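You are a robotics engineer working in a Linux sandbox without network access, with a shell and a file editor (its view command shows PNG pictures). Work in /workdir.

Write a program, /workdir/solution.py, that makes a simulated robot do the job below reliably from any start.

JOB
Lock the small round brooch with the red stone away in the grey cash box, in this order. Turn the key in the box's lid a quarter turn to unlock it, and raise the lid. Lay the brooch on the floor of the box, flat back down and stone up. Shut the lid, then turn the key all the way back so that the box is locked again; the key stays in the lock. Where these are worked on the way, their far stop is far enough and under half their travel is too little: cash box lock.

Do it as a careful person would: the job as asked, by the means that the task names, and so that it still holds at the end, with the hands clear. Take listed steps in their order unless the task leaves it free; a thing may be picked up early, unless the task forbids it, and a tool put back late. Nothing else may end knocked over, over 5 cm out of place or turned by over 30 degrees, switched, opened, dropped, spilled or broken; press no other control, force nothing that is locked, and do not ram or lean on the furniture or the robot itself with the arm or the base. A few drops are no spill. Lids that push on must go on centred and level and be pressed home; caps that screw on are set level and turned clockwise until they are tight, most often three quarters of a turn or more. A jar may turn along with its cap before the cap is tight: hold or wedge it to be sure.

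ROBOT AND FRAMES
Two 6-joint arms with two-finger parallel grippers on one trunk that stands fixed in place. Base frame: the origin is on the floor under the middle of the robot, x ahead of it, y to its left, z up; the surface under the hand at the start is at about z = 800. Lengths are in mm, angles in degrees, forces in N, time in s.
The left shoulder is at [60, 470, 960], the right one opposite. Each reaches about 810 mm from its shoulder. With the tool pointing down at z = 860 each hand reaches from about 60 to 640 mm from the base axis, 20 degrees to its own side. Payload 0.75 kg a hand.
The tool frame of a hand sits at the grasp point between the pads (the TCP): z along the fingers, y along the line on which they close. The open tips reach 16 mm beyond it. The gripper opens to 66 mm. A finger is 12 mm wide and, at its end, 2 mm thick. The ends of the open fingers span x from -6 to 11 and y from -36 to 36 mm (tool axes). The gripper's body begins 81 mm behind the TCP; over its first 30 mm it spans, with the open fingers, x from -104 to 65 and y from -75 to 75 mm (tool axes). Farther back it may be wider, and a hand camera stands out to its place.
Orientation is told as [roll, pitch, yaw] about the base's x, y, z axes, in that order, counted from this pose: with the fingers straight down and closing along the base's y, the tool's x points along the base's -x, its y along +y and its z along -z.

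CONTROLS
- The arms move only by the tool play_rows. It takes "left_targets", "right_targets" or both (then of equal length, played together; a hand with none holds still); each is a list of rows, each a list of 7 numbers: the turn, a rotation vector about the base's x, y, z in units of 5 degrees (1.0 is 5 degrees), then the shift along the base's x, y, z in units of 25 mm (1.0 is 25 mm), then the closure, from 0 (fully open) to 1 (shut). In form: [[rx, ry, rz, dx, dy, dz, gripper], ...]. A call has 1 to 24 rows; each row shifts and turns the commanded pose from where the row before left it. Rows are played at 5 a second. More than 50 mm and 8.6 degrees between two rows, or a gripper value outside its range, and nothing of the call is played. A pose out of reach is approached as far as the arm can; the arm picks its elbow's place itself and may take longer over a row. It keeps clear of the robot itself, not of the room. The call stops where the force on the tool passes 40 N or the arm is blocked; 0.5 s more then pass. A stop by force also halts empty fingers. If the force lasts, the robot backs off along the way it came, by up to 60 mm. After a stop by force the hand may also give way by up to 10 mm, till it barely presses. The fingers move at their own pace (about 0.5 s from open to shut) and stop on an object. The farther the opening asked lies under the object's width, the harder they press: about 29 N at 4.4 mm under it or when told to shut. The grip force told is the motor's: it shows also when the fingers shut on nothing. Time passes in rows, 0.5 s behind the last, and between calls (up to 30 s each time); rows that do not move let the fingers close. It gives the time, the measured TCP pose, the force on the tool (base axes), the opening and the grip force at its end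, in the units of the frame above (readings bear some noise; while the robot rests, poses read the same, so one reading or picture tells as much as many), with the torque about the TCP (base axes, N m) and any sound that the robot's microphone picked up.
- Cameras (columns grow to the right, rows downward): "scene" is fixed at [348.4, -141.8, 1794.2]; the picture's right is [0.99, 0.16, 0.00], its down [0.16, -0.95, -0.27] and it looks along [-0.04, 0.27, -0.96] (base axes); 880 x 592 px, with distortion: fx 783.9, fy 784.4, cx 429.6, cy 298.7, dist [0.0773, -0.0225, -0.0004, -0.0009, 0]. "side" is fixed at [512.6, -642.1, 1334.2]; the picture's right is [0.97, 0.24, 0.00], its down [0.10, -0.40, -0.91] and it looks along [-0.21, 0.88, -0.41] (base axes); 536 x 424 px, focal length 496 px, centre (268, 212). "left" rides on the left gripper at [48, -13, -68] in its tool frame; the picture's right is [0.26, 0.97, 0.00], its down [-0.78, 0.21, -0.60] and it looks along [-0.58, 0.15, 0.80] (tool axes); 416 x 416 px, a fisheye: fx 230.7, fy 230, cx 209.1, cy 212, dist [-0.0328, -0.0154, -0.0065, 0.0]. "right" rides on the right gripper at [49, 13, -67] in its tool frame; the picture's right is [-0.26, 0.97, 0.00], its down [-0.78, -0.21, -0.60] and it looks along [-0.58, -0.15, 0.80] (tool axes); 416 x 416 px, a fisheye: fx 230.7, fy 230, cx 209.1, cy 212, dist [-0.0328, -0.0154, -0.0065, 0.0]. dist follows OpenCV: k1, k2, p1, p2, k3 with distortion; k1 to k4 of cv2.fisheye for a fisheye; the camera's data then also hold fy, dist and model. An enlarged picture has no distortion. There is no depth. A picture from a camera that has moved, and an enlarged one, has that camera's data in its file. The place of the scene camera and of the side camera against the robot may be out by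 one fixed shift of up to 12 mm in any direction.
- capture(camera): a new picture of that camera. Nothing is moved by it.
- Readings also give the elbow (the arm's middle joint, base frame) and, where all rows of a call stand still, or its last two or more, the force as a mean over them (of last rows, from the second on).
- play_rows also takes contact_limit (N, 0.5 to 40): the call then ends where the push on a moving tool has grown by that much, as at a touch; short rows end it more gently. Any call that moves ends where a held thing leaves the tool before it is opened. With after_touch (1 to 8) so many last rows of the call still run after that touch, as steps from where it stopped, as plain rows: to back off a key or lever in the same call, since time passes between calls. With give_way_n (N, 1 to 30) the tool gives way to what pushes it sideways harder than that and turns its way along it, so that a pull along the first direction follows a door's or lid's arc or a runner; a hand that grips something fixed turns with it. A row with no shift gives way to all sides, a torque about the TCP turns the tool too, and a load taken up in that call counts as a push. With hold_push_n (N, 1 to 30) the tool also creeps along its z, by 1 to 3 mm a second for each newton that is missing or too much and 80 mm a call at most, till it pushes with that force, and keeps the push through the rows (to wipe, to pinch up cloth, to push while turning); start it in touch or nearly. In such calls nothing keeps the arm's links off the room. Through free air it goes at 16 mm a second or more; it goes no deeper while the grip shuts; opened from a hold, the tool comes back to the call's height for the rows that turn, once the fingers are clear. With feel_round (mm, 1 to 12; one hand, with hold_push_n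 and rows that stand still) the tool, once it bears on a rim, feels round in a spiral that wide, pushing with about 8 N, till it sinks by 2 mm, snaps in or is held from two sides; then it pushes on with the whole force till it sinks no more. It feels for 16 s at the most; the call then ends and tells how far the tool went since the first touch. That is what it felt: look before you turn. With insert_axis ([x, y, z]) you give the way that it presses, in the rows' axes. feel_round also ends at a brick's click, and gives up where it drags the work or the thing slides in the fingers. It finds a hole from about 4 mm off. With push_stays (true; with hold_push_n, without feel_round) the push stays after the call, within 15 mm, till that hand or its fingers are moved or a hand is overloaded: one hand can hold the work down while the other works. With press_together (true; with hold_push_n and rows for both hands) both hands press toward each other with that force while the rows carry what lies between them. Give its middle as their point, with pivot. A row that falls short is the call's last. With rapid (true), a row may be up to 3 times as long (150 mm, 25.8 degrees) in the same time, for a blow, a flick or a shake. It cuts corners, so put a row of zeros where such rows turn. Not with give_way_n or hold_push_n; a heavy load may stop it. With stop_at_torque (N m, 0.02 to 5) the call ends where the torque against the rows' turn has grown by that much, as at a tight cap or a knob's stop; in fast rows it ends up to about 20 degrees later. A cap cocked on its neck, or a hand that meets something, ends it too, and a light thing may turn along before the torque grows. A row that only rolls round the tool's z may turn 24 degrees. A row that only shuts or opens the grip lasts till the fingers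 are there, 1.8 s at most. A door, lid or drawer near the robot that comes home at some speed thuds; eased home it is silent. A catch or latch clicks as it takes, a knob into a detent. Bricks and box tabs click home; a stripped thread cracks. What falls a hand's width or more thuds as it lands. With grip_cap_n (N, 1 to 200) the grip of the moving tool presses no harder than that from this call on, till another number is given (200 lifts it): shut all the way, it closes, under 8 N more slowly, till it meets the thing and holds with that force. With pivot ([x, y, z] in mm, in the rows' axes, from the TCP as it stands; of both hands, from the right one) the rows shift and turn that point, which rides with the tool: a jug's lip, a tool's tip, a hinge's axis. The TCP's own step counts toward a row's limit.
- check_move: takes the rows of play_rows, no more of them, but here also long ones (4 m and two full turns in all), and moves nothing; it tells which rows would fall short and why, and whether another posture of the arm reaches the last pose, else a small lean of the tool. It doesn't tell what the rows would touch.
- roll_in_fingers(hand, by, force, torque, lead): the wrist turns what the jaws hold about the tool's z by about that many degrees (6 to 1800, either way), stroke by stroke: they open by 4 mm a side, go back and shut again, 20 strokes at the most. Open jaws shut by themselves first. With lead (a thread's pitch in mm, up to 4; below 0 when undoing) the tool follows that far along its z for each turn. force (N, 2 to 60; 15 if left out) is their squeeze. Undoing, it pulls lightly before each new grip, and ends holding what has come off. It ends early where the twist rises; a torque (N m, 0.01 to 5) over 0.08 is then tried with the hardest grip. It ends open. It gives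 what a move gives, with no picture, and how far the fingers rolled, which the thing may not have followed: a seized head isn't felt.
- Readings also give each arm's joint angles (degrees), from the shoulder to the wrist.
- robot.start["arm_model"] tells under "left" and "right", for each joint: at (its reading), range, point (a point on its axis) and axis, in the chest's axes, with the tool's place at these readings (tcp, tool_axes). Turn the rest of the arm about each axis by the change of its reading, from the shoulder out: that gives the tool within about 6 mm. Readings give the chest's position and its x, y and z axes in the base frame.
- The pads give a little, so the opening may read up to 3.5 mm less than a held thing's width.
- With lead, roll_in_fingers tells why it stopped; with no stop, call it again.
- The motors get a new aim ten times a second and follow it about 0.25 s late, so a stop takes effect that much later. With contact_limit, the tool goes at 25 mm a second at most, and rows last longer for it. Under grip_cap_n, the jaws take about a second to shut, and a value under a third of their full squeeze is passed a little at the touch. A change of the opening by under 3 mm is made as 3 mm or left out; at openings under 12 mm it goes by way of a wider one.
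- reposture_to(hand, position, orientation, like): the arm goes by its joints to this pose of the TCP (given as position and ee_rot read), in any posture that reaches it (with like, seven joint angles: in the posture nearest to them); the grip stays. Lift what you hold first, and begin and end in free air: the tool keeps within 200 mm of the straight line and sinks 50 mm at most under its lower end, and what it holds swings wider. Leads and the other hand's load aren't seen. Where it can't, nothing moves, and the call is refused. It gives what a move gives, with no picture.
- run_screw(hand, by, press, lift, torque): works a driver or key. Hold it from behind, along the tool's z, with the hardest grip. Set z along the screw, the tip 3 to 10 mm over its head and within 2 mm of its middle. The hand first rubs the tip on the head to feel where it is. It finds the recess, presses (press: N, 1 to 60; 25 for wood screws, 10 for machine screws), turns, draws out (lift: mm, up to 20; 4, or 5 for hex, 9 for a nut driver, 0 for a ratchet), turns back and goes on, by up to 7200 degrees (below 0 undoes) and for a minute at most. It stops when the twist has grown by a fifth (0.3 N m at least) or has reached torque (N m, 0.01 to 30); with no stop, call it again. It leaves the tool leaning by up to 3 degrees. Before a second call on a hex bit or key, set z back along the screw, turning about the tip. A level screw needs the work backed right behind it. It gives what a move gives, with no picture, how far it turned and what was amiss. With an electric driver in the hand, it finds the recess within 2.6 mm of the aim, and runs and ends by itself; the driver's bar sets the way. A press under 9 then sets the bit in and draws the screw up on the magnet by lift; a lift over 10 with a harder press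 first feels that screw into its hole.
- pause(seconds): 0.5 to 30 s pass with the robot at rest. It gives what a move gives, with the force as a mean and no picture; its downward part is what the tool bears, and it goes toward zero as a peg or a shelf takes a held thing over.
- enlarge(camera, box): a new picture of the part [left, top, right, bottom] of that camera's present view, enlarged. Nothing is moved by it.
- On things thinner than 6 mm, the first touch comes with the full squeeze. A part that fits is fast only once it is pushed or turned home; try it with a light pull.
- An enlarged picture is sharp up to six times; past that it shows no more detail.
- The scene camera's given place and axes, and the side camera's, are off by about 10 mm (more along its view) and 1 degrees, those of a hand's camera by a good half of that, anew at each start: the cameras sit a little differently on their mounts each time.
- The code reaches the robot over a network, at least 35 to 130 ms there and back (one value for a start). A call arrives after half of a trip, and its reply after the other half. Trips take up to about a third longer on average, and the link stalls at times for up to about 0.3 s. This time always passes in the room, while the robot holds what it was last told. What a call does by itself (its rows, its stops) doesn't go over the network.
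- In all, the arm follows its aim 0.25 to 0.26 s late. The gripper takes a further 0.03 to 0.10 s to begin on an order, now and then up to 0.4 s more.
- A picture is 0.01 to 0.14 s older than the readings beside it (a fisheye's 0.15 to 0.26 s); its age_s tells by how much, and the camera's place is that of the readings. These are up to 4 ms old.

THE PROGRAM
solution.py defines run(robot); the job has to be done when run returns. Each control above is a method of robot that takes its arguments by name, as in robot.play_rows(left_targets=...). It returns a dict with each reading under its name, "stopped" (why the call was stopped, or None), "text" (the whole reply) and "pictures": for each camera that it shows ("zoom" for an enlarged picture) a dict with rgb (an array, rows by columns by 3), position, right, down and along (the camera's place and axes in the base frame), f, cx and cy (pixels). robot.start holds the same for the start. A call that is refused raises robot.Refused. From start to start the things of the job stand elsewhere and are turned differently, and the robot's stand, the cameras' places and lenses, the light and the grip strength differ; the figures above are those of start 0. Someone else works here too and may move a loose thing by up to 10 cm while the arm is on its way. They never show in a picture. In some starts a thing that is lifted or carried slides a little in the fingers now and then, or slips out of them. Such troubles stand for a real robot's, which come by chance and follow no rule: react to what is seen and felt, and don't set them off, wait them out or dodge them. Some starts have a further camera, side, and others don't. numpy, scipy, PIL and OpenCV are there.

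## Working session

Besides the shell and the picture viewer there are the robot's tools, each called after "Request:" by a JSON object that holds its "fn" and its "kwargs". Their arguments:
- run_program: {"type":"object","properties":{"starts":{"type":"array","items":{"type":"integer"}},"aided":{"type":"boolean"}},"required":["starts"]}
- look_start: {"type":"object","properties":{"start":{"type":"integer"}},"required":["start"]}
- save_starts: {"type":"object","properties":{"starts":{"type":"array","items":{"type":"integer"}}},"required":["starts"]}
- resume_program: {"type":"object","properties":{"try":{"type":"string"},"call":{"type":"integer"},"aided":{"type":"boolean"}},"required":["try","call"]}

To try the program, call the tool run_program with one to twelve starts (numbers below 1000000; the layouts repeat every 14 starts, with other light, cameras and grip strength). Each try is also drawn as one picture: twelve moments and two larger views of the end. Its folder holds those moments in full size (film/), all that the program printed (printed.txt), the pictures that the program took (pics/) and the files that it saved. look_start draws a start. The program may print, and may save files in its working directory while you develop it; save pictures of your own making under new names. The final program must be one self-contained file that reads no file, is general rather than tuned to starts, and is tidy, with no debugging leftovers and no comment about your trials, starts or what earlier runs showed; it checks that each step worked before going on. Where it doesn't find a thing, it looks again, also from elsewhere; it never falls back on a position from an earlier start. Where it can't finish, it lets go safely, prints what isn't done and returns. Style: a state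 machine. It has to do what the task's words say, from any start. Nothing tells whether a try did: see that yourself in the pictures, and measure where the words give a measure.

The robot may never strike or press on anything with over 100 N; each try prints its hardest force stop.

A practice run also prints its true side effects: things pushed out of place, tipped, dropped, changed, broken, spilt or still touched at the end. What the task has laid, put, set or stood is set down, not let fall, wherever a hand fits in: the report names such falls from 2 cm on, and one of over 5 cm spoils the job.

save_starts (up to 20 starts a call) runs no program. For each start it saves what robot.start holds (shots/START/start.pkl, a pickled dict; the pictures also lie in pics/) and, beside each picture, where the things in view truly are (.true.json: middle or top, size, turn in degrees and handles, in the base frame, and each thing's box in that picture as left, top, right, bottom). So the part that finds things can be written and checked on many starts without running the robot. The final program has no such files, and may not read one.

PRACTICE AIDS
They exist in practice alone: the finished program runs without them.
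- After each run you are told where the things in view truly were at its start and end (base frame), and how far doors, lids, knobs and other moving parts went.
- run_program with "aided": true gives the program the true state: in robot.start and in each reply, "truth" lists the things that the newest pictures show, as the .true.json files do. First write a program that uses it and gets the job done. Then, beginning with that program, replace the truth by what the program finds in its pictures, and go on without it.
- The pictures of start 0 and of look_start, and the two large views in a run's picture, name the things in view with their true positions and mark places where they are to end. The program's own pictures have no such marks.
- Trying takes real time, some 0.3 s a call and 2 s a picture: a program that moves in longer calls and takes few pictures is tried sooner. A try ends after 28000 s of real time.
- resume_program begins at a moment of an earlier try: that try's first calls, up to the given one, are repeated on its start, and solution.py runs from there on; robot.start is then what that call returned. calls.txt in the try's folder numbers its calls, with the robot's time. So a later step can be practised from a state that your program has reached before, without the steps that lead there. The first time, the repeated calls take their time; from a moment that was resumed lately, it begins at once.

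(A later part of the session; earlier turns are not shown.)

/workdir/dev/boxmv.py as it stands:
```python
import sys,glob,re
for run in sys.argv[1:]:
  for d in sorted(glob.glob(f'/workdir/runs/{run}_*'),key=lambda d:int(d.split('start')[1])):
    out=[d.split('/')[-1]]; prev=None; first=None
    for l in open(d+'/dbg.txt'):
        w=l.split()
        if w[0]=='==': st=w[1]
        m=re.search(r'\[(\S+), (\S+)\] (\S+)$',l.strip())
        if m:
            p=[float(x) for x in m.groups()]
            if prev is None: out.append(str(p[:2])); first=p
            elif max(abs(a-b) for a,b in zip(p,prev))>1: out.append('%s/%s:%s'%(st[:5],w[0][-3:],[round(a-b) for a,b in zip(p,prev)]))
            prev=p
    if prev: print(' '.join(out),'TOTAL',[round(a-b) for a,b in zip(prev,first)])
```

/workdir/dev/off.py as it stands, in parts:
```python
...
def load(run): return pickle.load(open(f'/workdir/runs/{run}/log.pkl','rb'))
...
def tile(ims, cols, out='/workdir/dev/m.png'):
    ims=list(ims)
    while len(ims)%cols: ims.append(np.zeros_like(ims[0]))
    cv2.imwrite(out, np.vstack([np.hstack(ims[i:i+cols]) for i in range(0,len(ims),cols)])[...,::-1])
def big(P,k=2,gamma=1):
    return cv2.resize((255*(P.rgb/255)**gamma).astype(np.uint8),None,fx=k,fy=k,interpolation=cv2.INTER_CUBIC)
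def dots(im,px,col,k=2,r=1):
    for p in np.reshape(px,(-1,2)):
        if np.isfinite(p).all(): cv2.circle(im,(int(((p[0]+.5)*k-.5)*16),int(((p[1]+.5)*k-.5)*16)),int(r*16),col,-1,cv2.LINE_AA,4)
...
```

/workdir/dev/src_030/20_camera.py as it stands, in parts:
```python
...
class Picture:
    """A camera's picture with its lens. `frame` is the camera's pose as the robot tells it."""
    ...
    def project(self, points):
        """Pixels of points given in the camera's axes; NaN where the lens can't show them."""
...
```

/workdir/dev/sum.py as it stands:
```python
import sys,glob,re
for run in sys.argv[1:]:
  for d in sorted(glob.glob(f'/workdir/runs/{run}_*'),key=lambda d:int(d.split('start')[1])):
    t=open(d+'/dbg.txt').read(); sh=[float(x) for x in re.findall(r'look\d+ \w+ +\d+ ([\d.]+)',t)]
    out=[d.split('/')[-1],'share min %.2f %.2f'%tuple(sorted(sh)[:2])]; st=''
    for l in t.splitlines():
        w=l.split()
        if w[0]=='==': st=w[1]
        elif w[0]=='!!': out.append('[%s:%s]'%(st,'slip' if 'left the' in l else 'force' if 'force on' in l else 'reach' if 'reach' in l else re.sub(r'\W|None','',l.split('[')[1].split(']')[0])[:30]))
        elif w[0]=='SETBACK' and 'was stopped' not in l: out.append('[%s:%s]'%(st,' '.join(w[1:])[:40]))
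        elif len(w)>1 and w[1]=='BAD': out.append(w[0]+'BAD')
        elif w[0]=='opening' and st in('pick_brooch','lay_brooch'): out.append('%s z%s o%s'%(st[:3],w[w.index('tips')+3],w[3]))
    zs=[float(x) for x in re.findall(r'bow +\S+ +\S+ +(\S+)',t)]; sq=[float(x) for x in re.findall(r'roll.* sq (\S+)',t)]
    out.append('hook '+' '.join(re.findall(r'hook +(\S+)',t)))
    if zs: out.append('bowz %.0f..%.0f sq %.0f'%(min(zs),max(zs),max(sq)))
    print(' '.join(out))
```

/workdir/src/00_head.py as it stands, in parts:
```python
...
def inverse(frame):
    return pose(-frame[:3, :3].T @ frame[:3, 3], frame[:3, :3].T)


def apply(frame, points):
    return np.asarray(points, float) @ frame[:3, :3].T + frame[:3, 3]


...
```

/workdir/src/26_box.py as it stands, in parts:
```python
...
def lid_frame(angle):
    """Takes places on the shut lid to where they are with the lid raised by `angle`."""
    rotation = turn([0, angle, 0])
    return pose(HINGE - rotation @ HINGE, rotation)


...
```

Request:
{"fn": "run_program", "kwargs": {"starts": [68,69,70,71,72,77,80,81,94,76], "aided": true}}

```text
start 68: the program ran to its end; ended at 187 s after 117 calls; force stops 0; side effects: none; picture: runs/033_start68/film.png
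truly, at the start (base frame, mm): cash box lock middle [495.0, 55.0, 877.0], turned to -0.0 degrees (shut 0.0, open 90.0); cash box lid middle [548.0, 55.0, 878.0], turned to -0.0 degrees (shut 0.0, open 100.0); brooch middle [402.0, -19.0, 806.0], turned 148.0 degrees; cash box key middle [495.0, 55.0, 901.0], turned 90.0 degrees; stuffed envelope middle [450.0, -215.0, 812.0], turned -90.0 degrees; moisture meter switch middle [450.0, 328.0, 833.0], slid to 0.0 (shut 0.0, open 22.0); stuffed envelope middle [450.0, -215.0, 804.0], turned -90.0 degrees; moisture meter middle [469.0, 287.0, 812.0], turned -70.0 degrees; cash box middle [550.0, 55.0, 830.0], turned -90.0 degrees
truly, at the end (base frame, mm): cash box lock middle [497.0, 54.0, 877.0], turned to -0.0 degrees (shut 0.0, open 90.0); cash box lid middle [550.0, 54.0, 878.0], turned to -0.0 degrees (shut 0.0, open 100.0); brooch middle [553.0, 77.0, 810.0], turned 104.0 degrees; moisture meter switch middle [450.0, 328.0, 833.0], slid to 0.0 (shut 0.0, open 22.0); moisture meter middle [469.0, 287.0, 812.0], turned -70.0 degrees; stuffed envelope middle [450.0, -215.0, 812.0], turned -90.0 degrees; stuffed envelope middle [450.0, -215.0, 804.0], turned -90.0 degrees; stored box middle [730.0, 435.0, 950.0], turned 90.0 degrees; cash box key middle [497.0, 54.0, 901.0], turned 90.0 degrees; stored box middle [730.0, 435.0, 850.0], turned -90.0 degrees
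truly, parts that move: cash box lock turns from 0 (shut) to 90 (open) degrees: -0 at the start, -0 to 90 on the way, -0 at the end; cash box lid turns from 0 (shut) to 100 (open) degrees: -0 at the start, -0 to 100 on the way, -0 at the end; moisture meter switch slides from 0 (shut) to 22 (open) mm: 0 at the start, 0 to 0 on the way, 0 at the end
The brooch is locked away in the cash box.

start 69: the program ran to its end; ended at 178 s after 108 calls; force stops 0; side effects: none; picture: runs/033_start69/film.png
truly, at the start (base frame, mm): cash box lock middle [495.0, 82.0, 877.0], turned to 0.0 degrees (shut 0.0, open 90.0); cash box lid middle [548.0, 82.0, 878.0], turned to -0.0 degrees (shut 0.0, open 100.0); brooch middle [361.0, 65.0, 806.0], turned -141.0 degrees; cash box key middle [495.0, 82.0, 901.0], turned 90.0 degrees; moisture meter switch middle [450.0, 355.0, 833.0], slid to 0.0 (shut 0.0, open 22.0); moisture meter middle [469.0, 314.0, 812.0], turned -70.0 degrees; cash box middle [550.0, 82.0, 830.0], turned -90.0 degrees
truly, at the end (base frame, mm): cash box lock middle [498.0, 82.0, 877.0], turned to -0.0 degrees (shut 0.0, open 90.0); cash box lid middle [551.0, 82.0, 878.0], turned to -0.0 degrees (shut 0.0, open 100.0); brooch middle [556.0, 101.0, 810.0], turned 176.0 degrees; moisture meter switch middle [450.0, 355.0, 833.0], slid to 0.0 (shut 0.0, open 22.0); moisture meter middle [469.0, 314.0, 812.0], turned -70.0 degrees; stuffed envelope middle [450.0, -188.0, 812.0], turned -90.0 degrees; stuffed envelope middle [450.0, -188.0, 804.0], turned -90.0 degrees; cash box key middle [498.0, 82.0, 901.0], turned 90.0 degrees; stored box middle [730.0, 462.0, 950.0], turned 90.0 degrees
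truly, parts that move: cash box lock turns from 0 (shut) to 90 (open) degrees: 0 at the start, 0 to 90 on the way, -0 at the end; cash box lid turns from 0 (shut) to 100 (open) degrees: -0 at the start, -0 to 100 on the way, -0 at the end; moisture meter switch slides from 0 (shut) to 22 (open) mm: 0 at the start, 0 to 0 on the way, 0 at the end
The brooch is locked away in the cash box.

start 70: the program ran to its end; ended at 222 s after 138 calls; force stops 1, the hardest at 40 N; side effects: none; picture: runs/033_start70/film.png
truly, at the start (base frame, mm): cash box lock middle [445.0, 53.0, 877.0], turned to -0.0 degrees (shut 0.0, open 90.0); cash box lid middle [498.0, 53.0, 878.0], turned to -0.0 degrees (shut 0.0, open 100.0); brooch middle [339.0, 138.0, 806.0], turned 132.0 degrees; cash box key middle [445.0, 53.0, 901.0], turned 90.0 degrees; moisture meter switch middle [400.0, 326.0, 833.0], slid to 0.0 (shut 0.0, open 22.0); moisture meter middle [419.0, 285.0, 812.0], turned -70.0 degrees; cash box middle [500.0, 53.0, 830.0], turned -90.0 degrees; stuffed envelope middle [400.0, -217.0, 812.0], turned -90.0 degrees; stuffed envelope middle [400.0, -217.0, 804.0], turned -90.0 degrees
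truly, at the end (base frame, mm): cash box lock middle [475.0, 51.0, 877.0], turned to -0.0 degrees (shut 0.0, open 90.0); cash box lid middle [528.0, 48.0, 878.0], turned to -0.0 degrees (shut 0.0, open 100.0); brooch middle [533.0, 69.0, 810.0], turned 72.0 degrees; moisture meter switch middle [400.0, 326.0, 833.0], slid to 0.0 (shut 0.0, open 22.0); moisture meter middle [419.0, 285.0, 812.0], turned -70.0 degrees; stuffed envelope middle [400.0, -217.0, 812.0], turned -90.0 degrees; stuffed envelope middle [400.0, -217.0, 804.0], turned -90.0 degrees; stored box middle [680.0, 433.0, 950.0], turned 90.0 degrees; stored box middle [680.0, 433.0, 850.0], turned -90.0 degrees; cash box key middle [475.0, 51.0, 901.0], turned 87.0 degrees
truly, parts that move: cash box lock turns from 0 (shut) to 90 (open) degrees: -0 at the start, -0 to 90 on the way, -0 at the end; cash box lid turns from 0 (shut) to 100 (open) degrees: -0 at the start, -0 to 100 on the way, -0 at the end; moisture meter switch slides from 0 (shut) to 22 (open) mm: 0 at the start, 0 to 0 on the way, 0 at the end
lay_brooch: stopped in row 2 (left hand): the force on the tool passed its limit at 40 N (the readings are from after the stop); the commanded pose is now the measured one
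The brooch is locked away in the cash box.

start 71: the program ran to its end; ended at 174 s after 108 calls; force stops 0; side effects: none; picture: runs/033_start71/film.png
truly, at the start (base frame, mm): cash box lock middle [495.0, -124.0, 877.0], turned to -0.0 degrees (shut 0.0, open 90.0); cash box lid middle [548.0, -124.0, 878.0], turned to -0.0 degrees (shut 0.0, open 100.0); brooch middle [413.0, -96.0, 806.0], turned 53.0 degrees; cash box key middle [495.0, -124.0, 901.0], turned 90.0 degrees; moisture meter switch middle [450.0, 149.0, 833.0], slid to 0.0 (shut 0.0, open 22.0); moisture meter middle [469.0, 108.0, 812.0], turned -70.0 degrees; stuffed envelope middle [450.0, -394.0, 812.0], turned -90.0 degrees; stuffed envelope middle [450.0, -394.0, 804.0], turned -90.0 degrees; cash box middle [550.0, -124.0, 830.0], turned -90.0 degrees
truly, at the end (base frame, mm): cash box lock middle [502.0, -122.0, 877.0], turned to -0.0 degrees (shut 0.0, open 90.0); cash box lid middle [555.0, -122.0, 878.0], turned to -0.0 degrees (shut 0.0, open 100.0); brooch middle [558.0, -145.0, 810.0], turned 95.0 degrees; stuffed envelope middle [450.0, -394.0, 812.0], turned -90.0 degrees; stuffed envelope middle [450.0, -394.0, 804.0], turned -90.0 degrees; cash box key middle [502.0, -122.0, 901.0], turned 90.0 degrees; moisture meter switch middle [450.0, 149.0, 833.0], slid to 0.0 (shut 0.0, open 22.0); moisture meter middle [469.0, 108.0, 812.0], turned -70.0 degrees; cash box middle [557.0, -122.0, 830.0], turned -90.0 degrees; stored box middle [730.0, 256.0, 950.0], turned 90.0 degrees
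truly, parts that move: cash box lock turns from 0 (shut) to 90 (open) degrees: -0 at the start, -0 to 90 on the way, -0 at the end; cash box lid turns from 0 (shut) to 100 (open) degrees: -0 at the start, -0 to 100 on the way, -0 at the end; moisture meter switch slides from 0 (shut) to 22 (open) mm: 0 at the start, 0 to 0 on the way, 0 at the end
The brooch is locked away in the cash box.

start 72: the program ran to its end; ended at 203 s after 128 calls; force stops 0; side effects: none; picture: runs/033_start72/film.png
truly, at the start (base frame, mm): cash box lock middle [495.0, 72.0, 877.0], turned to -0.0 degrees (shut 0.0, open 90.0); cash box lid middle [548.0, 72.0, 878.0], turned to -0.0 degrees (shut 0.0, open 100.0); brooch middle [388.0, 10.0, 806.0], turned -134.0 degrees; cash box key middle [495.0, 72.0, 901.0], turned 90.0 degrees; stuffed envelope middle [450.0, -198.0, 812.0], turned -90.0 degrees; stuffed envelope middle [450.0, -198.0, 804.0], turned -90.0 degrees; moisture meter switch middle [450.0, 345.0, 833.0], slid to 0.0 (shut 0.0, open 22.0); moisture meter middle [469.0, 304.0, 812.0], turned -70.0 degrees; cash box middle [550.0, 72.0, 830.0], turned -90.0 degrees
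truly, at the end (base frame, mm): cash box lock middle [525.0, 71.0, 877.0], turned to -0.0 degrees (shut 0.0, open 90.0); cash box lid middle [578.0, 68.0, 878.0], turned to -0.0 degrees (shut 0.0, open 100.0); brooch middle [581.0, 91.0, 810.0], turned -167.0 degrees; moisture meter switch middle [450.0, 345.0, 833.0], slid to 0.0 (shut 0.0, open 22.0); moisture meter middle [469.0, 304.0, 812.0], turned -70.0 degrees; stuffed envelope middle [450.0, -198.0, 812.0], turned -90.0 degrees; stuffed envelope middle [450.0, -198.0, 804.0], turned -90.0 degrees; stored box middle [730.0, 452.0, 950.0], turned 90.0 degrees; cash box key middle [525.0, 71.0, 901.0], turned 87.0 degrees; stored box middle [730.0, 452.0, 850.0], turned -90.0 degrees
truly, parts that move: cash box lock turns from 0 (shut) to 90 (open) degrees: -0 at the start, -0 to 90 on the way, -0 at the end; cash box lid turns from 0 (shut) to 100 (open) degrees: -0 at the start, -0 to 100 on the way, -0 at the end; moisture meter switch slides from 0 (shut) to 22 (open) mm: 0 at the start, 0 to 0 on the way, 0 at the end
pick_brooch: stopped in row 6 (left hand): the held thing left the tool; the commanded pose is now the measured one
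The brooch is locked away in the cash box.

start 77: the program ran to its end; ended at 176 s after 110 calls; force stops 0; side effects: none; picture: runs/033_start77/film.png
truly, at the start (base frame, mm): cash box lock middle [445.0, -150.0, 877.0], turned to -0.0 degrees (shut 0.0, open 90.0); cash box lid middle [498.0, -150.0, 878.0], turned to -0.0 degrees (shut 0.0, open 100.0); brooch middle [329.0, -102.0, 806.0], turned 168.0 degrees; cash box key middle [445.0, -150.0, 901.0], turned 90.0 degrees; stuffed envelope middle [400.0, -420.0, 812.0], turned -90.0 degrees; cash box middle [500.0, -150.0, 830.0], turned -90.0 degrees; stuffed envelope middle [400.0, -420.0, 804.0], turned -90.0 degrees; stored box middle [680.0, 230.0, 950.0], turned 90.0 degrees
truly, at the end (base frame, mm): cash box lock middle [448.0, -150.0, 877.0], turned to -0.0 degrees (shut 0.0, open 90.0); cash box lid middle [501.0, -149.0, 878.0], turned to -0.0 degrees (shut 0.0, open 100.0); brooch middle [504.0, -169.0, 810.0], turned -148.0 degrees; stuffed envelope middle [400.0, -420.0, 812.0], turned -90.0 degrees; stuffed envelope middle [400.0, -420.0, 804.0], turned -90.0 degrees; cash box key middle [448.0, -150.0, 901.0], turned 90.0 degrees; moisture meter switch middle [400.0, 123.0, 833.0], slid to 0.0 (shut 0.0, open 22.0); cash box middle [503.0, -149.0, 830.0], turned -90.0 degrees; stored box middle [680.0, 230.0, 950.0], turned 90.0 degrees; moisture meter middle [419.0, 82.0, 812.0], turned -70.0 degrees; stored box middle [680.0, 230.0, 850.0], turned -90.0 degrees; duster middle [697.0, -448.0, 801.0], its own corners [[792.0, -535.0, 801.0], [785.0, -358.0, 801.0], [608.0, -363.0, 801.0], [614.0, -540.0, 801.0]], 100% lying open
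truly, parts that move: cash box lock turns from 0 (shut) to 90 (open) degrees: -0 at the start, -0 to 90 on the way, -0 at the end; cash box lid turns from 0 (shut) to 100 (open) degrees: -0 at the start, -0 to 100 on the way, -0 at the end; moisture meter switch slides from 0 (shut) to 22 (open) mm: 0 at the start, 0 to 0 on the way, 0 at the end
The brooch is locked away in the cash box.

start 80: the program ran to its end; ended at 195 s after 117 calls; force stops 0; side effects: none; picture: runs/033_start80/film.png
truly, at the start (base frame, mm): cash box lock middle [491.0, 20.0, 877.0], turned to 0.0 degrees (shut 0.0, open 90.0); cash box lid middle [544.0, 20.0, 878.0], turned to -0.0 degrees (shut 0.0, open 100.0); brooch middle [331.0, -62.0, 806.0], turned 84.0 degrees; cash box key middle [491.0, 20.0, 901.0], turned 90.0 degrees; stuffed envelope middle [446.0, -250.0, 812.0], turned -90.0 degrees; moisture meter switch middle [446.0, 293.0, 833.0], slid to 0.0 (shut 0.0, open 22.0); stuffed envelope middle [446.0, -250.0, 804.0], turned -90.0 degrees; moisture meter middle [465.0, 252.0, 812.0], turned -70.0 degrees; cash box middle [546.0, 20.0, 830.0], turned -90.0 degrees
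truly, at the end (base frame, mm): cash box lock middle [508.0, 18.0, 877.0], turned to -0.0 degrees (shut 0.0, open 90.0); cash box lid middle [561.0, 17.0, 878.0], turned to -0.0 degrees (shut 0.0, open 100.0); brooch middle [565.0, 37.0, 810.0], turned 85.0 degrees; moisture meter switch middle [446.0, 293.0, 833.0], slid to 0.0 (shut 0.0, open 22.0); moisture meter middle [465.0, 252.0, 812.0], turned -70.0 degrees; stuffed envelope middle [446.0, -250.0, 812.0], turned -90.0 degrees; stuffed envelope middle [446.0, -250.0, 804.0], turned -90.0 degrees; stored box middle [726.0, 400.0, 950.0], turned 90.0 degrees; stored box middle [726.0, 400.0, 850.0], turned -90.0 degrees; cash box key middle [508.0, 18.0, 901.0], turned 88.0 degrees; duster middle [697.0, -398.0, 801.0], its own corners [[792.0, -485.0, 801.0], [785.0, -308.0, 801.0], [608.0, -313.0, 801.0], [614.0, -490.0, 801.0]], 100% lying open
truly, parts that move: cash box lock turns from 0 (shut) to 90 (open) degrees: 0 at the start, 0 to 90 on the way, -0 at the end; cash box lid turns from 0 (shut) to 100 (open) degrees: -0 at the start, -0 to 100 on the way, -0 at the end; moisture meter switch slides from 0 (shut) to 22 (open) mm: 0 at the start, 0 to 0 on the way, 0 at the end
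The brooch is locked away in the cash box.

start 81: the program ran to its end; ended at 199 s after 121 calls; force stops 0; side effects: none; picture: runs/033_start81/film.png
truly, at the start (base frame, mm): cash box lock middle [477.0, -30.0, 877.0], turned to 0.0 degrees (shut 0.0, open 90.0); cash box lid middle [530.0, -30.0, 878.0], turned to -0.0 degrees (shut 0.0, open 100.0); brooch middle [322.0, -35.0, 806.0], turned -95.0 degrees; cash box key middle [477.0, -30.0, 901.0], turned 90.0 degrees; moisture meter switch middle [432.0, 243.0, 833.0], slid to 0.0 (shut 0.0, open 22.0); moisture meter middle [451.0, 202.0, 812.0], turned -70.0 degrees; stuffed envelope middle [432.0, -300.0, 812.0], turned -90.0 degrees; stuffed envelope middle [432.0, -300.0, 804.0], turned -90.0 degrees; cash box middle [532.0, -30.0, 830.0], turned -90.0 degrees
truly, at the end (base frame, mm): cash box lock middle [510.0, -28.0, 877.0], turned to -0.0 degrees (shut 0.0, open 90.0); cash box lid middle [563.0, -24.0, 878.0], turned to -0.0 degrees (shut 0.0, open 100.0); brooch middle [564.0, -46.0, 810.0], turned -48.0 degrees; stuffed envelope middle [432.0, -300.0, 812.0], turned -90.0 degrees; stuffed envelope middle [432.0, -300.0, 804.0], turned -90.0 degrees; moisture meter switch middle [432.0, 243.0, 833.0], slid to 0.0 (shut 0.0, open 22.0); moisture meter middle [451.0, 202.0, 812.0], turned -70.0 degrees; stored box middle [712.0, 350.0, 950.0], turned 90.0 degrees; stored box middle [712.0, 350.0, 850.0], turned -90.0 degrees; cash box key middle [510.0, -28.0, 901.0], turned 94.0 degrees; duster middle [697.0, -448.0, 801.0], its own corners [[792.0, -535.0, 801.0], [785.0, -358.0, 801.0], [608.0, -363.0, 801.0], [615.0, -540.0, 801.0]], 100% lying open
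truly, parts that move: cash box lock turns from 0 (shut) to 90 (open) degrees: 0 at the start, 0 to 90 on the way, -0 at the end; cash box lid turns from 0 (shut) to 100 (open) degrees: -0 at the start, -0 to 100 on the way, -0 at the end; moisture meter switch slides from 0 (shut) to 22 (open) mm: 0 at the start, 0 to 0 on the way, 0 at the end
lock: the fingers are not centred on the key
The brooch is locked away in the cash box.

start 94: the program ran to its end; ended at 206 s after 120 calls; force stops 0; side effects: none; picture: runs/033_start94/film.png
truly, at the start (base frame, mm): cash box lock middle [491.0, 20.0, 877.0], turned to 0.0 degrees (shut 0.0, open 90.0); cash box lid middle [544.0, 20.0, 878.0], turned to -0.0 degrees (shut 0.0, open 100.0); brooch middle [331.0, -62.0, 806.0], turned 84.0 degrees; cash box key middle [491.0, 20.0, 901.0], turned 90.0 degrees; stuffed envelope middle [446.0, -250.0, 812.0], turned -90.0 degrees; moisture meter switch middle [446.0, 293.0, 833.0], slid to 0.0 (shut 0.0, open 22.0); stuffed envelope middle [446.0, -250.0, 804.0], turned -90.0 degrees; moisture meter middle [465.0, 252.0, 812.0], turned -70.0 degrees; cash box middle [546.0, 20.0, 830.0], turned -90.0 degrees
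truly, at the end (base frame, mm): cash box lock middle [515.0, -7.0, 877.0], turned to -0.0 degrees (shut 0.0, open 90.0); cash box lid middle [567.0, -12.0, 878.0], turned to -0.0 degrees (shut 0.0, open 100.0); brooch middle [569.0, 14.0, 810.0], turned 46.0 degrees; moisture meter switch middle [446.0, 293.0, 833.0], slid to 0.0 (shut 0.0, open 22.0); moisture meter middle [465.0, 252.0, 812.0], turned -70.0 degrees; stuffed envelope middle [446.0, -250.0, 812.0], turned -90.0 degrees; stuffed envelope middle [446.0, -250.0, 804.0], turned -90.0 degrees; stored box middle [726.0, 400.0, 950.0], turned 90.0 degrees; stored box middle [726.0, 400.0, 850.0], turned -90.0 degrees; duster middle [697.0, -398.0, 801.0], its own corners [[792.0, -485.0, 801.0], [785.0, -308.0, 801.0], [608.0, -313.0, 801.0], [614.0, -490.0, 801.0]], 100% lying open
truly, parts that move: cash box lock turns from 0 (shut) to 90 (open) degrees: 0 at the start, 0 to 90 on the way, -0 at the end; cash box lid turns from 0 (shut) to 100 (open) degrees: -0 at the start, -0 to 100 on the way, -0 at the end; moisture meter switch slides from 0 (shut) to 22 (open) mm: 0 at the start, 0 to 0 on the way, 0 at the end
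The brooch is locked away in the cash box.

start 76: the program ran to its end; ended at 167 s after 102 calls; force stops 0; side effects: none; picture: runs/033_start76/film.png
truly, at the start (base frame, mm): cash box lock middle [445.0, 105.0, 877.0], turned to -0.0 degrees (shut 0.0, open 90.0); cash box lid middle [498.0, 105.0, 878.0], turned to -0.0 degrees (shut 0.0, open 100.0); brooch middle [362.0, 140.0, 806.0], turned -38.0 degrees; cash box key middle [445.0, 105.0, 901.0], turned 90.0 degrees; moisture meter switch middle [400.0, 378.0, 833.0], slid to 0.0 (shut 0.0, open 22.0); moisture meter middle [419.0, 337.0, 812.0], turned -70.0 degrees; cash box middle [500.0, 105.0, 830.0], turned -90.0 degrees
truly, at the end (base frame, mm): cash box lock middle [472.0, 105.0, 877.0], turned to -0.0 degrees (shut 0.0, open 90.0); cash box lid middle [525.0, 102.0, 878.0], turned to -0.0 degrees (shut 0.0, open 100.0); brooch middle [528.0, 123.0, 810.0], turned -82.0 degrees; moisture meter switch middle [400.0, 378.0, 833.0], slid to 0.0 (shut 0.0, open 22.0); moisture meter middle [419.0, 337.0, 812.0], turned -70.0 degrees; stuffed envelope middle [400.0, -165.0, 812.0], turned -90.0 degrees; cash box key middle [472.0, 105.0, 901.0], turned 87.0 degrees; stuffed envelope middle [400.0, -165.0, 804.0], turned -90.0 degrees; stored box middle [680.0, 485.0, 950.0], turned 90.0 degrees; stored box middle [680.0, 485.0, 850.0], turned -90.0 degrees; cash box middle [527.0, 102.0, 830.0], turned -93.0 degrees
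truly, parts that move: cash box lock turns from 0 (shut) to 90 (open) degrees: -0 at the start, -0 to 90 on the way, -0 at the end; cash box lid turns from 0 (shut) to 100 (open) degrees: -0 at the start, -0 to 100 on the way, -0 at the end; moisture meter switch slides from 0 (shut) to 22 (open) mm: 0 at the start, 0 to 0 on the way, 0 at the end
The brooch is locked away in the cash box.
```

```bash
cd /workdir; python3 dev/boxmv.py 033 | cut -c1-260; python3 dev/sum.py 033 | cut -c1-250; cat dev/x2.py; grep -n "lay_br\|recove" runs/033_start70/trace.txt | head; sed -n '/== lay_brooch/,/== survey/p' runs/033_start70/dbg.txt | head -8 | cut -c1-200
```

```text
033_start68 [550.0, 55.0] TOTAL [2, -1, 0]
033_start69 [550.0, 82.0] raise/008:[3, 0, 0] TOTAL [3, 0, 0]
033_start70 [500.0, 53.0] raise/008:[17, -4, -1] raise/009:[13, -1, -2] TOTAL [30, -5, -3]
033_start71 [550.0, -124.0] raise/008:[7, 2, 0] TOTAL [7, 2, 0]
033_start72 [550.0, 72.0] raise/008:[18, -4, -1] raise/009:[12, 1, -2] TOTAL [30, -4, -3]
033_start76 [500.0, 105.0] raise/008:[16, -3, -1] raise/009:[11, 1, -2] TOTAL [27, -3, -3]
033_start77 [500.0, -150.0] raise/008:[3, 1, 0] TOTAL [3, 1, 0]
033_start80 [546.0, 20.0] raise/008:[16, -3, -2] TOTAL [17, -3, -2]
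033_start81 [532.0, -30.0] raise/009:[17, 4, 1] raise/010:[15, 1, 3] TOTAL [33, 6, 4]
033_start94 [546.0, 20.0] raise/008:[19, -4, -1] shut_/015:[4, -28, -4] TOTAL [23, -32, -5]
033_start68 share min 0.80 0.82 pic z4.8 o43.7 lay z9.4 o55.4 hook -83.7 -64.3 -62.2 -85.6 bowz 5..13 sq 4
033_start69 share min 0.78 0.82 pic z4.1 o43.4 lay z9.5 o55.4 hook -84.6 -67.2 -62.5 -87.3 bowz 7..13 sq 5
033_start70 share min 0.73 0.74 pic z4.3 o42.2 lay z10.5 o55.5 [lay_brooch:force] pic z7.1 o43.3 lay z9.8 o55.9 hook -84.9 -79.0 -62.9 -83.3 bowz 7..12 sq 4
033_start71 share min 0.75 0.81 pic z3.9 o41.6 lay z8.8 o55.4 hook -84.1 -68.1 -60.9 -86.1 bowz 12..15 sq 4
033_start72 share min 0.71 0.79 pic z5.7 o41.8 [pick_brooch:slip] pic z5.5 o41.8 lay z10.7 o55.6 hook -84.5 -78.1 -63.8 -84.3 bowz 7..15 sq 5
033_start76 share min 0.74 0.82 pic z2.6 o43.4 lay z9.1 o56.3 hook -85.8 -78.2 -62.8 -86.2 bowz 8..10 sq 4
033_start77 share min 0.79 0.84 pic z4.2 o42.9 lay z9.1 o55.8 hook -84.4 -65.8 -61.3 -86.5 bowz 7..9 sq 4
033_start80 share min 0.75 0.80 look013BAD pic z5.0 o41.4 lay z10.3 o55.5 hook -84.7 -76.8 -62.5 -85.3 bowz 6..10 sq 4
033_start81 share min 0.78 0.78 pic z4.0 o42.0 lay z9.1 o55.5 [lock:the fingers are not centred on the key] hook -84.0 -78.0 -62.0 -84.9 bowz 8..13 sq 4
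033_start94 share min 0.52 0.53 look008BAD pic z4.6 o42.8 lay z10.9 o55.5 look015BAD [shut_lid:thud] look016BAD hook -84.0 -63.7 -54.6 -83.6 bowz 5..12 sq 4
def _rows(s, lid):
    n = 21 * vec(np.sin(np.radians(s)), np.cos(np.radians(s)))
    return [lid, -95 + n[0], 20, 64.2 + n[1], 8, 0, lid + s], [lid + 4, -94.3 + n[0], 20, 66.5 + n[1], 32, 0, lid + 4 + s]
_sw = Job.swing_lid
class Done(Exception): pass
def swing_lid(self, start, end):
    if start != HOOKED: return _sw(self, start, end)
    hand = self.hand
    for s in (26, 23, 20, 18, 16, 16):
        LID_PATH[3], LID_PATH[4] = _rows(s, HOOKED)
        hand.follow(between(hand.pose, cage_pose(hand, HOOKED), 2, 1))
        dbg('slope', s, tr(hand.arm.reply))
        hand.unsettle_box(10); _sw(self, HOOKED, CAGED); hand.unsettle_box(10); _sw(self, CAGED, HOOKED)
    raise Done
Job.swing_lid = swing_lid
def run(robot):
    try: Job(robot).run()
    except Done: pass
41: 93.8 lay_br n13 lead  -0.2   0.5  -2.6   0.1   1.1 q3 40 tips  -0.4  17.7  79.1 F -27 22 -5
42: 96.0 lay_br n7 lead   0.0  -0.0  -0.7   0.1   0.1 q3 46 tips   0.9  22.3  14.6 F 6 -6 5
43: 97.2 lay_br n3 lead   0.1  -0.1  -0.3   0.1  -0.1 q3 46 tips   3.7  18.7  11.3 F 4 -2 9
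44: 98.1 lay_br n2 lead  -0.0  -1.2  -0.2   0.1  -0.0 q3 46 tips   3.6  18.0  11.3 F 16 -13 8
45: 99.1 lay_br n2 lead  -0.0  -1.1  -0.1   0.2   0.1 q3 46 tips   3.7  17.8  11.3 F -1 0 2
46:100.0 lay_br n2 lead  -0.0  -1.1   0.3   0.2   0.1 q3 46 tips   3.5  17.8  11.3 F 8 -6 2
47:101.0 lay_br n2 lead  -0.0  -1.0   0.4   0.2   0.3 q3 47 tips   3.6  17.8  11.2 F 24 -18 8
48:102.2 lay_br n2 lead  -0.0  -0.7   0.2   0.2   0.5 q3 47 tips   2.6  18.2  11.4 F 24 -19 6
49:103.2 lay_br n2 lead   0.0  -0.6  -0.4   0.0   0.3 q3 47 tips   1.3  19.3  11.1 F 19 -16 8
50:105.6 lay_br n4 lead   0.0  -0.5  -0.5   0.0   0.3 q3 48 tips   1.1  19.4  11.2 F 7 -7 1
== lay_brooch 90.7
  look012 ok  102 0.84 at  -2.4  21.8  97.7 innov  -0.9   1.5   3.1 lid 100.0  | 90.0 100.0 [530.0, 48.0] -93.0
  opening 56.0 -> 55.5 sq 0.0 tips  -0.8  22.2  10.5 lean 12 q 39 55 48 5 64 -22
  !! 109.8 ['stopped in row 2 (left hand): the force on the tool passed its limit at 40 ', 'None'] F -13.4  10.8  -3.4
== recover 109.8
== survey 109.8
== lay_brooch 135.3
  look016 ok  104 0.85 at  -0.5  21.9  96.9 innov   0.2   0.2   3.0 lid 100.0  | 90.0 100.0 [530.0, 48.0] -93.0
```

```bash
cd /workdir; grep -h "hook" runs/033_*/dbg.txt runs/024_*/dbg.txt | grep -E "look00[89]" | sed 's/.*lid/lid/' | cut -c1-80; python3 - <<'EOF'
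exec(open('/workdir/dev/off.py').read())
ims=[]
for run,ns in (('032_start1',(13,9)),('032_start0',(19,9))):
    L=load(run)
    for n in ns:
        e=[x for x in L if x['n']==n][0]; P=Picture(e['data']); C=inverse(e['pose']@e['mount'])@lid_frame(100)
        c=P.project(apply(C,[-65,0,62])); print(run,n,c, (inverse(C)[:3,3]))
        k=5; im=big(P,k,.55)
        for y in (-30,-20,-10,0,10,20,30):
            dots(im,P.project(apply(C,[[x,y,62.3] for x in (-85,-75,-65,-55,-45)])),(0,255,0),k,1.2)
        im=cv2.getRectSubPix(im,(520,420),(float(c[0]*k),float(c[1]*k))); ims.append(im)
tile(ims,2)
EOF
```

```text
lid 38.5 hook -64.3  19.2  53.0 | 90.0 38.2 [552.0, 54.0] -90.0
lid 38.4 hook -67.2  22.1  53.3 | 90.0 38.0 [553.0, 82.0] -90.0
lid 35.4 hook -79.0  20.3  53.8 | 90.0 33.8 [517.0, 49.0] -91.0
lid 38.1 hook -68.1 -18.7  53.3 | 90.0 37.6 [557.0, -122.0] -90.0
lid 35.6 hook -78.1  18.3  53.5 | 90.0 33.8 [568.0, 68.0] -91.0
lid 35.7 hook -78.2  19.4  52.8 | 90.0 33.8 [516.0, 102.0] -91.0
lid 38.9 hook -65.8 -19.9  53.8 | 90.0 38.5 [503.0, -149.0] -90.0
lid 36.1 hook -76.8  18.7  53.8 | 90.0 34.5 [562.0, 17.0] -92.0
lid 35.6 hook -84.0 -23.0  59.3 | 90.0 35.6 [532.0, -30.0] -90.0
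lid 35.6 hook -78.0 -20.5  54.0 | 90.0 34.4 [549.0, -26.0] -89.0
lid 35.9 hook -63.7  15.9  61.1 | 90.0 33.6 [564.0, 16.0] -91.0
lid 39.3 hook -63.9  22.3  58.1 | 90.0 39.1 [501.0, 52.0] -90.0
lid 38.5 hook -63.7 -24.3  57.3 | 90.0 39.1 [550.0, -125.0] -90.0
lid 39.2 hook -64.6  24.4  58.0 | 90.0 39.2 [550.0, 72.0] -90.0
lid 39.2 hook -63.2 -24.7  58.1 | 90.0 39.3 [500.0, -140.0] -90.0
lid 34.9 hook -84.6 -24.7  61.4 | 90.0 35.0 [500.0, -66.0] -90.0
lid 39.0 hook -64.5 -22.8  58.3 | 90.0 39.0 [501.0, -66.0] -90.0
lid 38.0 hook -63.6  23.3  57.4 | 90.0 38.2 [499.0, 105.0] -90.0
lid 37.9 hook -64.3 -23.7  57.5 | 90.0 37.8 [500.0, -150.0] -90.0
lid 39.5 hook -64.4 -22.5  58.6 | 90.0 39.4 [500.0, -152.0] -90.0
lid 39.0 hook -62.2 -24.6  58.6 | 90.0 39.0 [500.0, -115.0] -90.0
lid 39.2 hook -64.7  22.2  58.2 | 90.0 39.2 [546.0, 20.0] -90.0
lid 39.4 hook -63.6  25.4  58.1 | 90.0 39.3 [551.0, 54.0] -90.0
lid 39.1 hook -63.3  22.5  57.6 | 90.0 39.0 [550.0, 82.0] -90.0
032_start1 13 [209.4 321.4] [ -43.9  -41.7 -211.8]
032_start1 9 [284. 154.] [ -42.5 -236.    -1.9]
032_start0 19 [ -5.2 175.6] [ -89.3   -1.3 -163.3]
032_start0 9 [129.  141.2] [-54.  224.4   2.4]
```

View /workdir/dev/m.png

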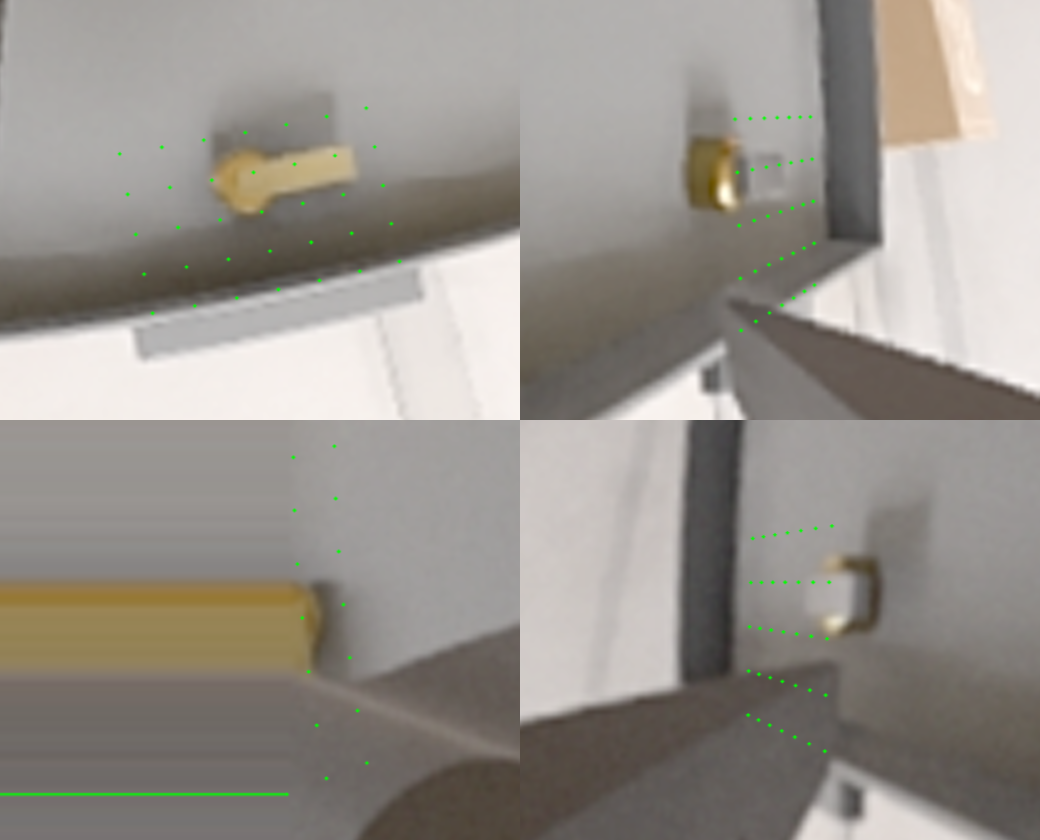

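```bash
cd /workdir; cat > dev/forces.py <<'EOF'
import sys,glob,re,numpy as np
rows=[]
for run in sys.argv[1:]:
  for d in sorted(glob.glob(f'/workdir/runs/{run}_*')):
    try: L=open(d+'/trace.txt').read().splitlines()
    except: continue
    R=[]
    for l in L:
        m=re.search(r'([\d.]+) (\w+) n(\d+) .* q3 (\d+) tips (.*) F (.*)',l); F=np.linalg.norm([float(x) for x in m[6].split()])
        R.append((F,int(m[4]),m[2],m[3],' '.join('%.0f'%float(x) for x in m[5].split())))
    s=int(d.split('start')[1]); k=sorted(f*np.sin(np.radians(q/2)) for f,q,*_ in R)
    top=sorted(R)[::-1][:2]; mq=min(R,key=lambda r:r[1])
    print(d[-11:],'L%d'%(s%14),'k %.1f %.1f'%(k[-1],k[-5]),' | '.join('%.0fN q%d %s n%s (%s)'%t for t in top),'|| minq %.0fN q%d %s n%s (%s)'%mq)
EOF
python3 dev/forces.py 022 024 026 032 033 | awk '{split($6,a,"N"); if (a[1]>=26) print}'
```

```text
022_start28 L0 k 15.4 14.6 34N q52 lock n7 (-57 3 131) | 31N q53 lay_br n11 (2 19 80) || minq 6N q48 lock n2 (-55 -0 102)
022_start29 L1 k 14.5 13.5 30N q52 unlock n6 (-58 -2 129) | 27N q49 lay_br n10 (2 -18 83) || minq 27N q49 lay_br n10 (2 -18 83)
022_start30 L2 k 13.5 12.7 30N q50 lock n7 (-59 4 130) | 30N q36 lay_br n12 (4 20 87) || minq 30N q36 lay_br n12 (4 20 87)
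022_start31 L3 k 15.2 14.4 32N q46 lay_br n13 (3 -20 82) | 32N q52 lock n6 (-59 -3 131) || minq 32N q46 lay_br n13 (3 -20 82)
022_start33 L5 k 14.8 13.3 28N q50 unlock n9 (-52 -4 136) | 28N q52 lock n10 (-57 -5 133) || minq 9N q47 unlock n6 (-55 3 103)
022_start34 L6 k 23.2 15.0 29N q62 lock n5 (-56 -1 127) | 28N q109 pick_b n2 (-136 32 8) || minq 22N q61 lock n2 (-54 -0 102)
022_start37 L9 k 14.2 14.0 27N q62 lock n6 (-55 -2 128) | 26N q63 unlock n6 (-56 -0 133) || minq 18N q61 lock n2 (-55 0 100)
022_start38 L10 k 13.8 12.8 32N q36 lay_br n15 (3 19 85) | 30N q51 lock n8 (-63 8 128) || minq 32N q36 lay_br n15 (3 19 85)
022_start39 L11 k 15.8 13.5 34N q35 lay_br n13 (2 -19 82) | 29N q49 unlock n7 (-60 -6 133) || minq 34N q35 lay_br n13 (2 -19 82)
022_start40 L12 k 15.2 14.5 34N q36 lay_br n11 (3 20 85) | 34N q48 unlock n6 (-59 3 127) || minq 34N q36 lay_br n11 (3 20 85)
022_start41 L13 k 15.3 13.9 35N q38 lay_br n13 (1 20 81) | 33N q50 lock n7 (-58 3 131) || minq 9N q37 lay_br n4 (3 20 84)
024_start42 L0 k 17.0 14.7 33N q52 unlock n5 (-57 3 130) | 31N q57 lock n7 (-56 2 134) || minq 9N q49 unlock n6 (-55 -1 102)
024_start43 L1 k 15.4 13.4 29N q52 lay_br n2 (4 -17 85) | 28N q52 lay_br n10 (2 -19 86) || minq 6N q48 unlock n2 (-55 -0 99)
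024_start44 L2 k 16.3 12.0 35N q37 lay_br n2 (3 18 84) | 30N q37 lay_br n12 (3 18 84) || minq 8N q36 lay_br n4 (5 18 85)
024_start47 L5 k 16.3 13.8 28N q53 unlock n9 (-58 -4 133) | 28N q56 lay_br n2 (3 -18 86) || minq 1N q48 unlock n2 (-56 -0 100)
024_start48 L6 k 17.9 15.7 28N q68 lay_br n2 (4 19 87) | 26N q61 unlock n7 (-56 1 132) || minq 26N q60 unlock n8 (-55 -0 137)
024_start51 L9 k 16.4 13.4 27N q64 unlock n6 (-57 -3 130) | 24N q63 unlock n8 (-58 -1 134) || minq 9N q62 unlock n6 (-52 1 104)
024_start52 L10 k 15.7 12.8 33N q56 shut_l n8 (-35 21 177) | 31N q50 unlock n7 (-61 7 128) || minq 5N q36 lay_br n15 (3 20 86)
024_start54 L12 k 17.0 14.1 34N q35 lay_br n11 (2 19 84) | 33N q50 lock n6 (-56 -2 147) || minq 34N q35 lay_br n11 (2 19 84)
024_start55 L13 k 15.2 14.1 35N q39 lay_br n12 (1 21 78) | 34N q50 lock n7 (-60 2 126) || minq 9N q37 lay_br n4 (4 19 81)
026_start42 L0 k 15.8 14.8 34N q52 unlock n6 (-58 3 129) | 33N q52 lock n7 (-57 3 128) || minq 10N q48 lock n6 (-53 -1 100)
026_start43 L1 k 13.5 13.0 30N q51 unlock n7 (-58 -0 132) | 28N q53 lock n6 (-58 -1 126) || minq 7N q49 unlock n6 (-54 -0 100)
026_start44 L2 k 14.0 13.3 31N q50 lock n8 (-59 4 132) | 30N q50 lock n9 (-58 3 135) || minq 30N q39 lay_br n12 (3 20 77)
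026_start47 L5 k 14.2 13.7 31N q50 unlock n6 (-57 -1 132) | 29N q51 lock n7 (-58 -2 133) || minq 22N q48 unlock n2 (-55 1 103)
026_start48 L6 k 16.3 15.0 29N q62 unlock n7 (-56 2 130) | 29N q62 lock n7 (-54 3 130) || minq 26N q60 unlock n8 (-55 -0 137)
026_start52 L10 k 13.5 12.8 32N q32 shut_l n44 (-17 21 162) | 32N q50 unlock n8 (-61 7 127) || minq 24N q30 raise_ n8 (-20 19 155)
/032_start0 L0 k 16.0 15.5 33N q52 unlock n6 (-58 2 126) | 33N q45 pick_b n10 (-48 -30 88) || minq 33N q45 pick_b n10 (-48 -30 88)
/032_start1 L1 k 15.3 14.3 32N q50 unlock n6 (-56 -2 132) | 28N q46 seek_b n10 (-8 -47 156) || minq 28N q46 seek_b n10 (-8 -47 156)
032_start10 L10 k 13.5 13.2 36N q39 lay_br n2 (1 -19 80) | 32N q34 lay_br n14 (1 -18 81) || minq 28N q31 shut_l n44 (-23 24 140)
032_start11 L11 k 15.1 14.2 34N q38 lay_br n2 (2 -18 83) | 33N q49 unlock n6 (-59 -5 132) || minq 31N q38 lay_br n13 (-1 -17 80)
/032_start2 L2 k 13.3 12.7 29N q50 unlock n6 (-59 4 132) | 29N q40 lay_br n12 (2 18 79) || minq 8N q39 lay_br n4 (3 19 84)
/032_start3 L3 k 15.0 14.5 33N q50 unlock n5 (-59 -4 131) | 32N q50 lock n6 (-58 -0 130) || minq 31N q45 lay_br n13 (2 -19 80)
/032_start5 L5 k 14.4 13.5 32N q50 unlock n5 (-59 0 129) | 31N q53 lock n7 (-58 1 126) || minq 20N q48 unlock n2 (-54 -0 98)
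/032_start6 L6 k 15.9 15.4 29N q62 unlock n5 (-55 -0 141) | 28N q70 lay_br n2 (2 20 83) || minq 27N q60 unlock n8 (-54 -0 134)
033_start68 L12 k 15.6 14.7 34N q50 lock n7 (-59 5 130) | 33N q51 unlock n6 (-59 6 124) || minq 26N q34 lay_br n12 (4 17 82)
033_start69 L13 k 15.4 14.5 35N q37 lay_br n12 (0 17 77) | 31N q50 unlock n7 (-60 3 131) || minq 35N q37 lay_br n12 (0 17 77)
033_start70 L0 k 16.0 14.7 35N q40 lay_br n13 (-0 18 79) | 35N q41 pick_b n9 (4 19 81) || minq 10N q38 lay_br n4 (1 18 77)
033_start71 L1 k 14.6 13.0 30N q53 unlock n5 (-57 -2 128) | 28N q46 lay_br n10 (2 -17 83) || minq 28N q46 lay_br n10 (2 -17 83)
033_start72 L2 k 13.4 12.4 30N q35 lay_br n13 (-0 18 83) | 30N q49 lock n7 (-62 4 130) || minq 28N q30 shut_l n7 (139 101 199)
033_start76 L6 k 16.3 15.0 29N q62 unlock n6 (-56 1 134) | 29N q54 lock n10 (-58 2 137) || minq 11N q52 lock n3 (-53 -3 103)
033_start80 L10 k 13.7 12.8 34N q36 lay_br n2 (2 18 83) | 33N q46 unlock n7 (-60 6 131) || minq 8N q34 lay_br n3 (4 17 85)
033_start81 L11 k 14.9 14.1 35N q35 lay_br n15 (2 -19 80) | 33N q49 lock n6 (-61 -5 133) || minq 35N q35 lay_br n15 (2 -19 80)
033_start94 L10 k 13.5 12.4 34N q39 shut_l n44 (-11 17 154) | 31N q38 lay_br n16 (2 21 80) || minq 8N q37 lay_br n4 (1 18 84)
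```

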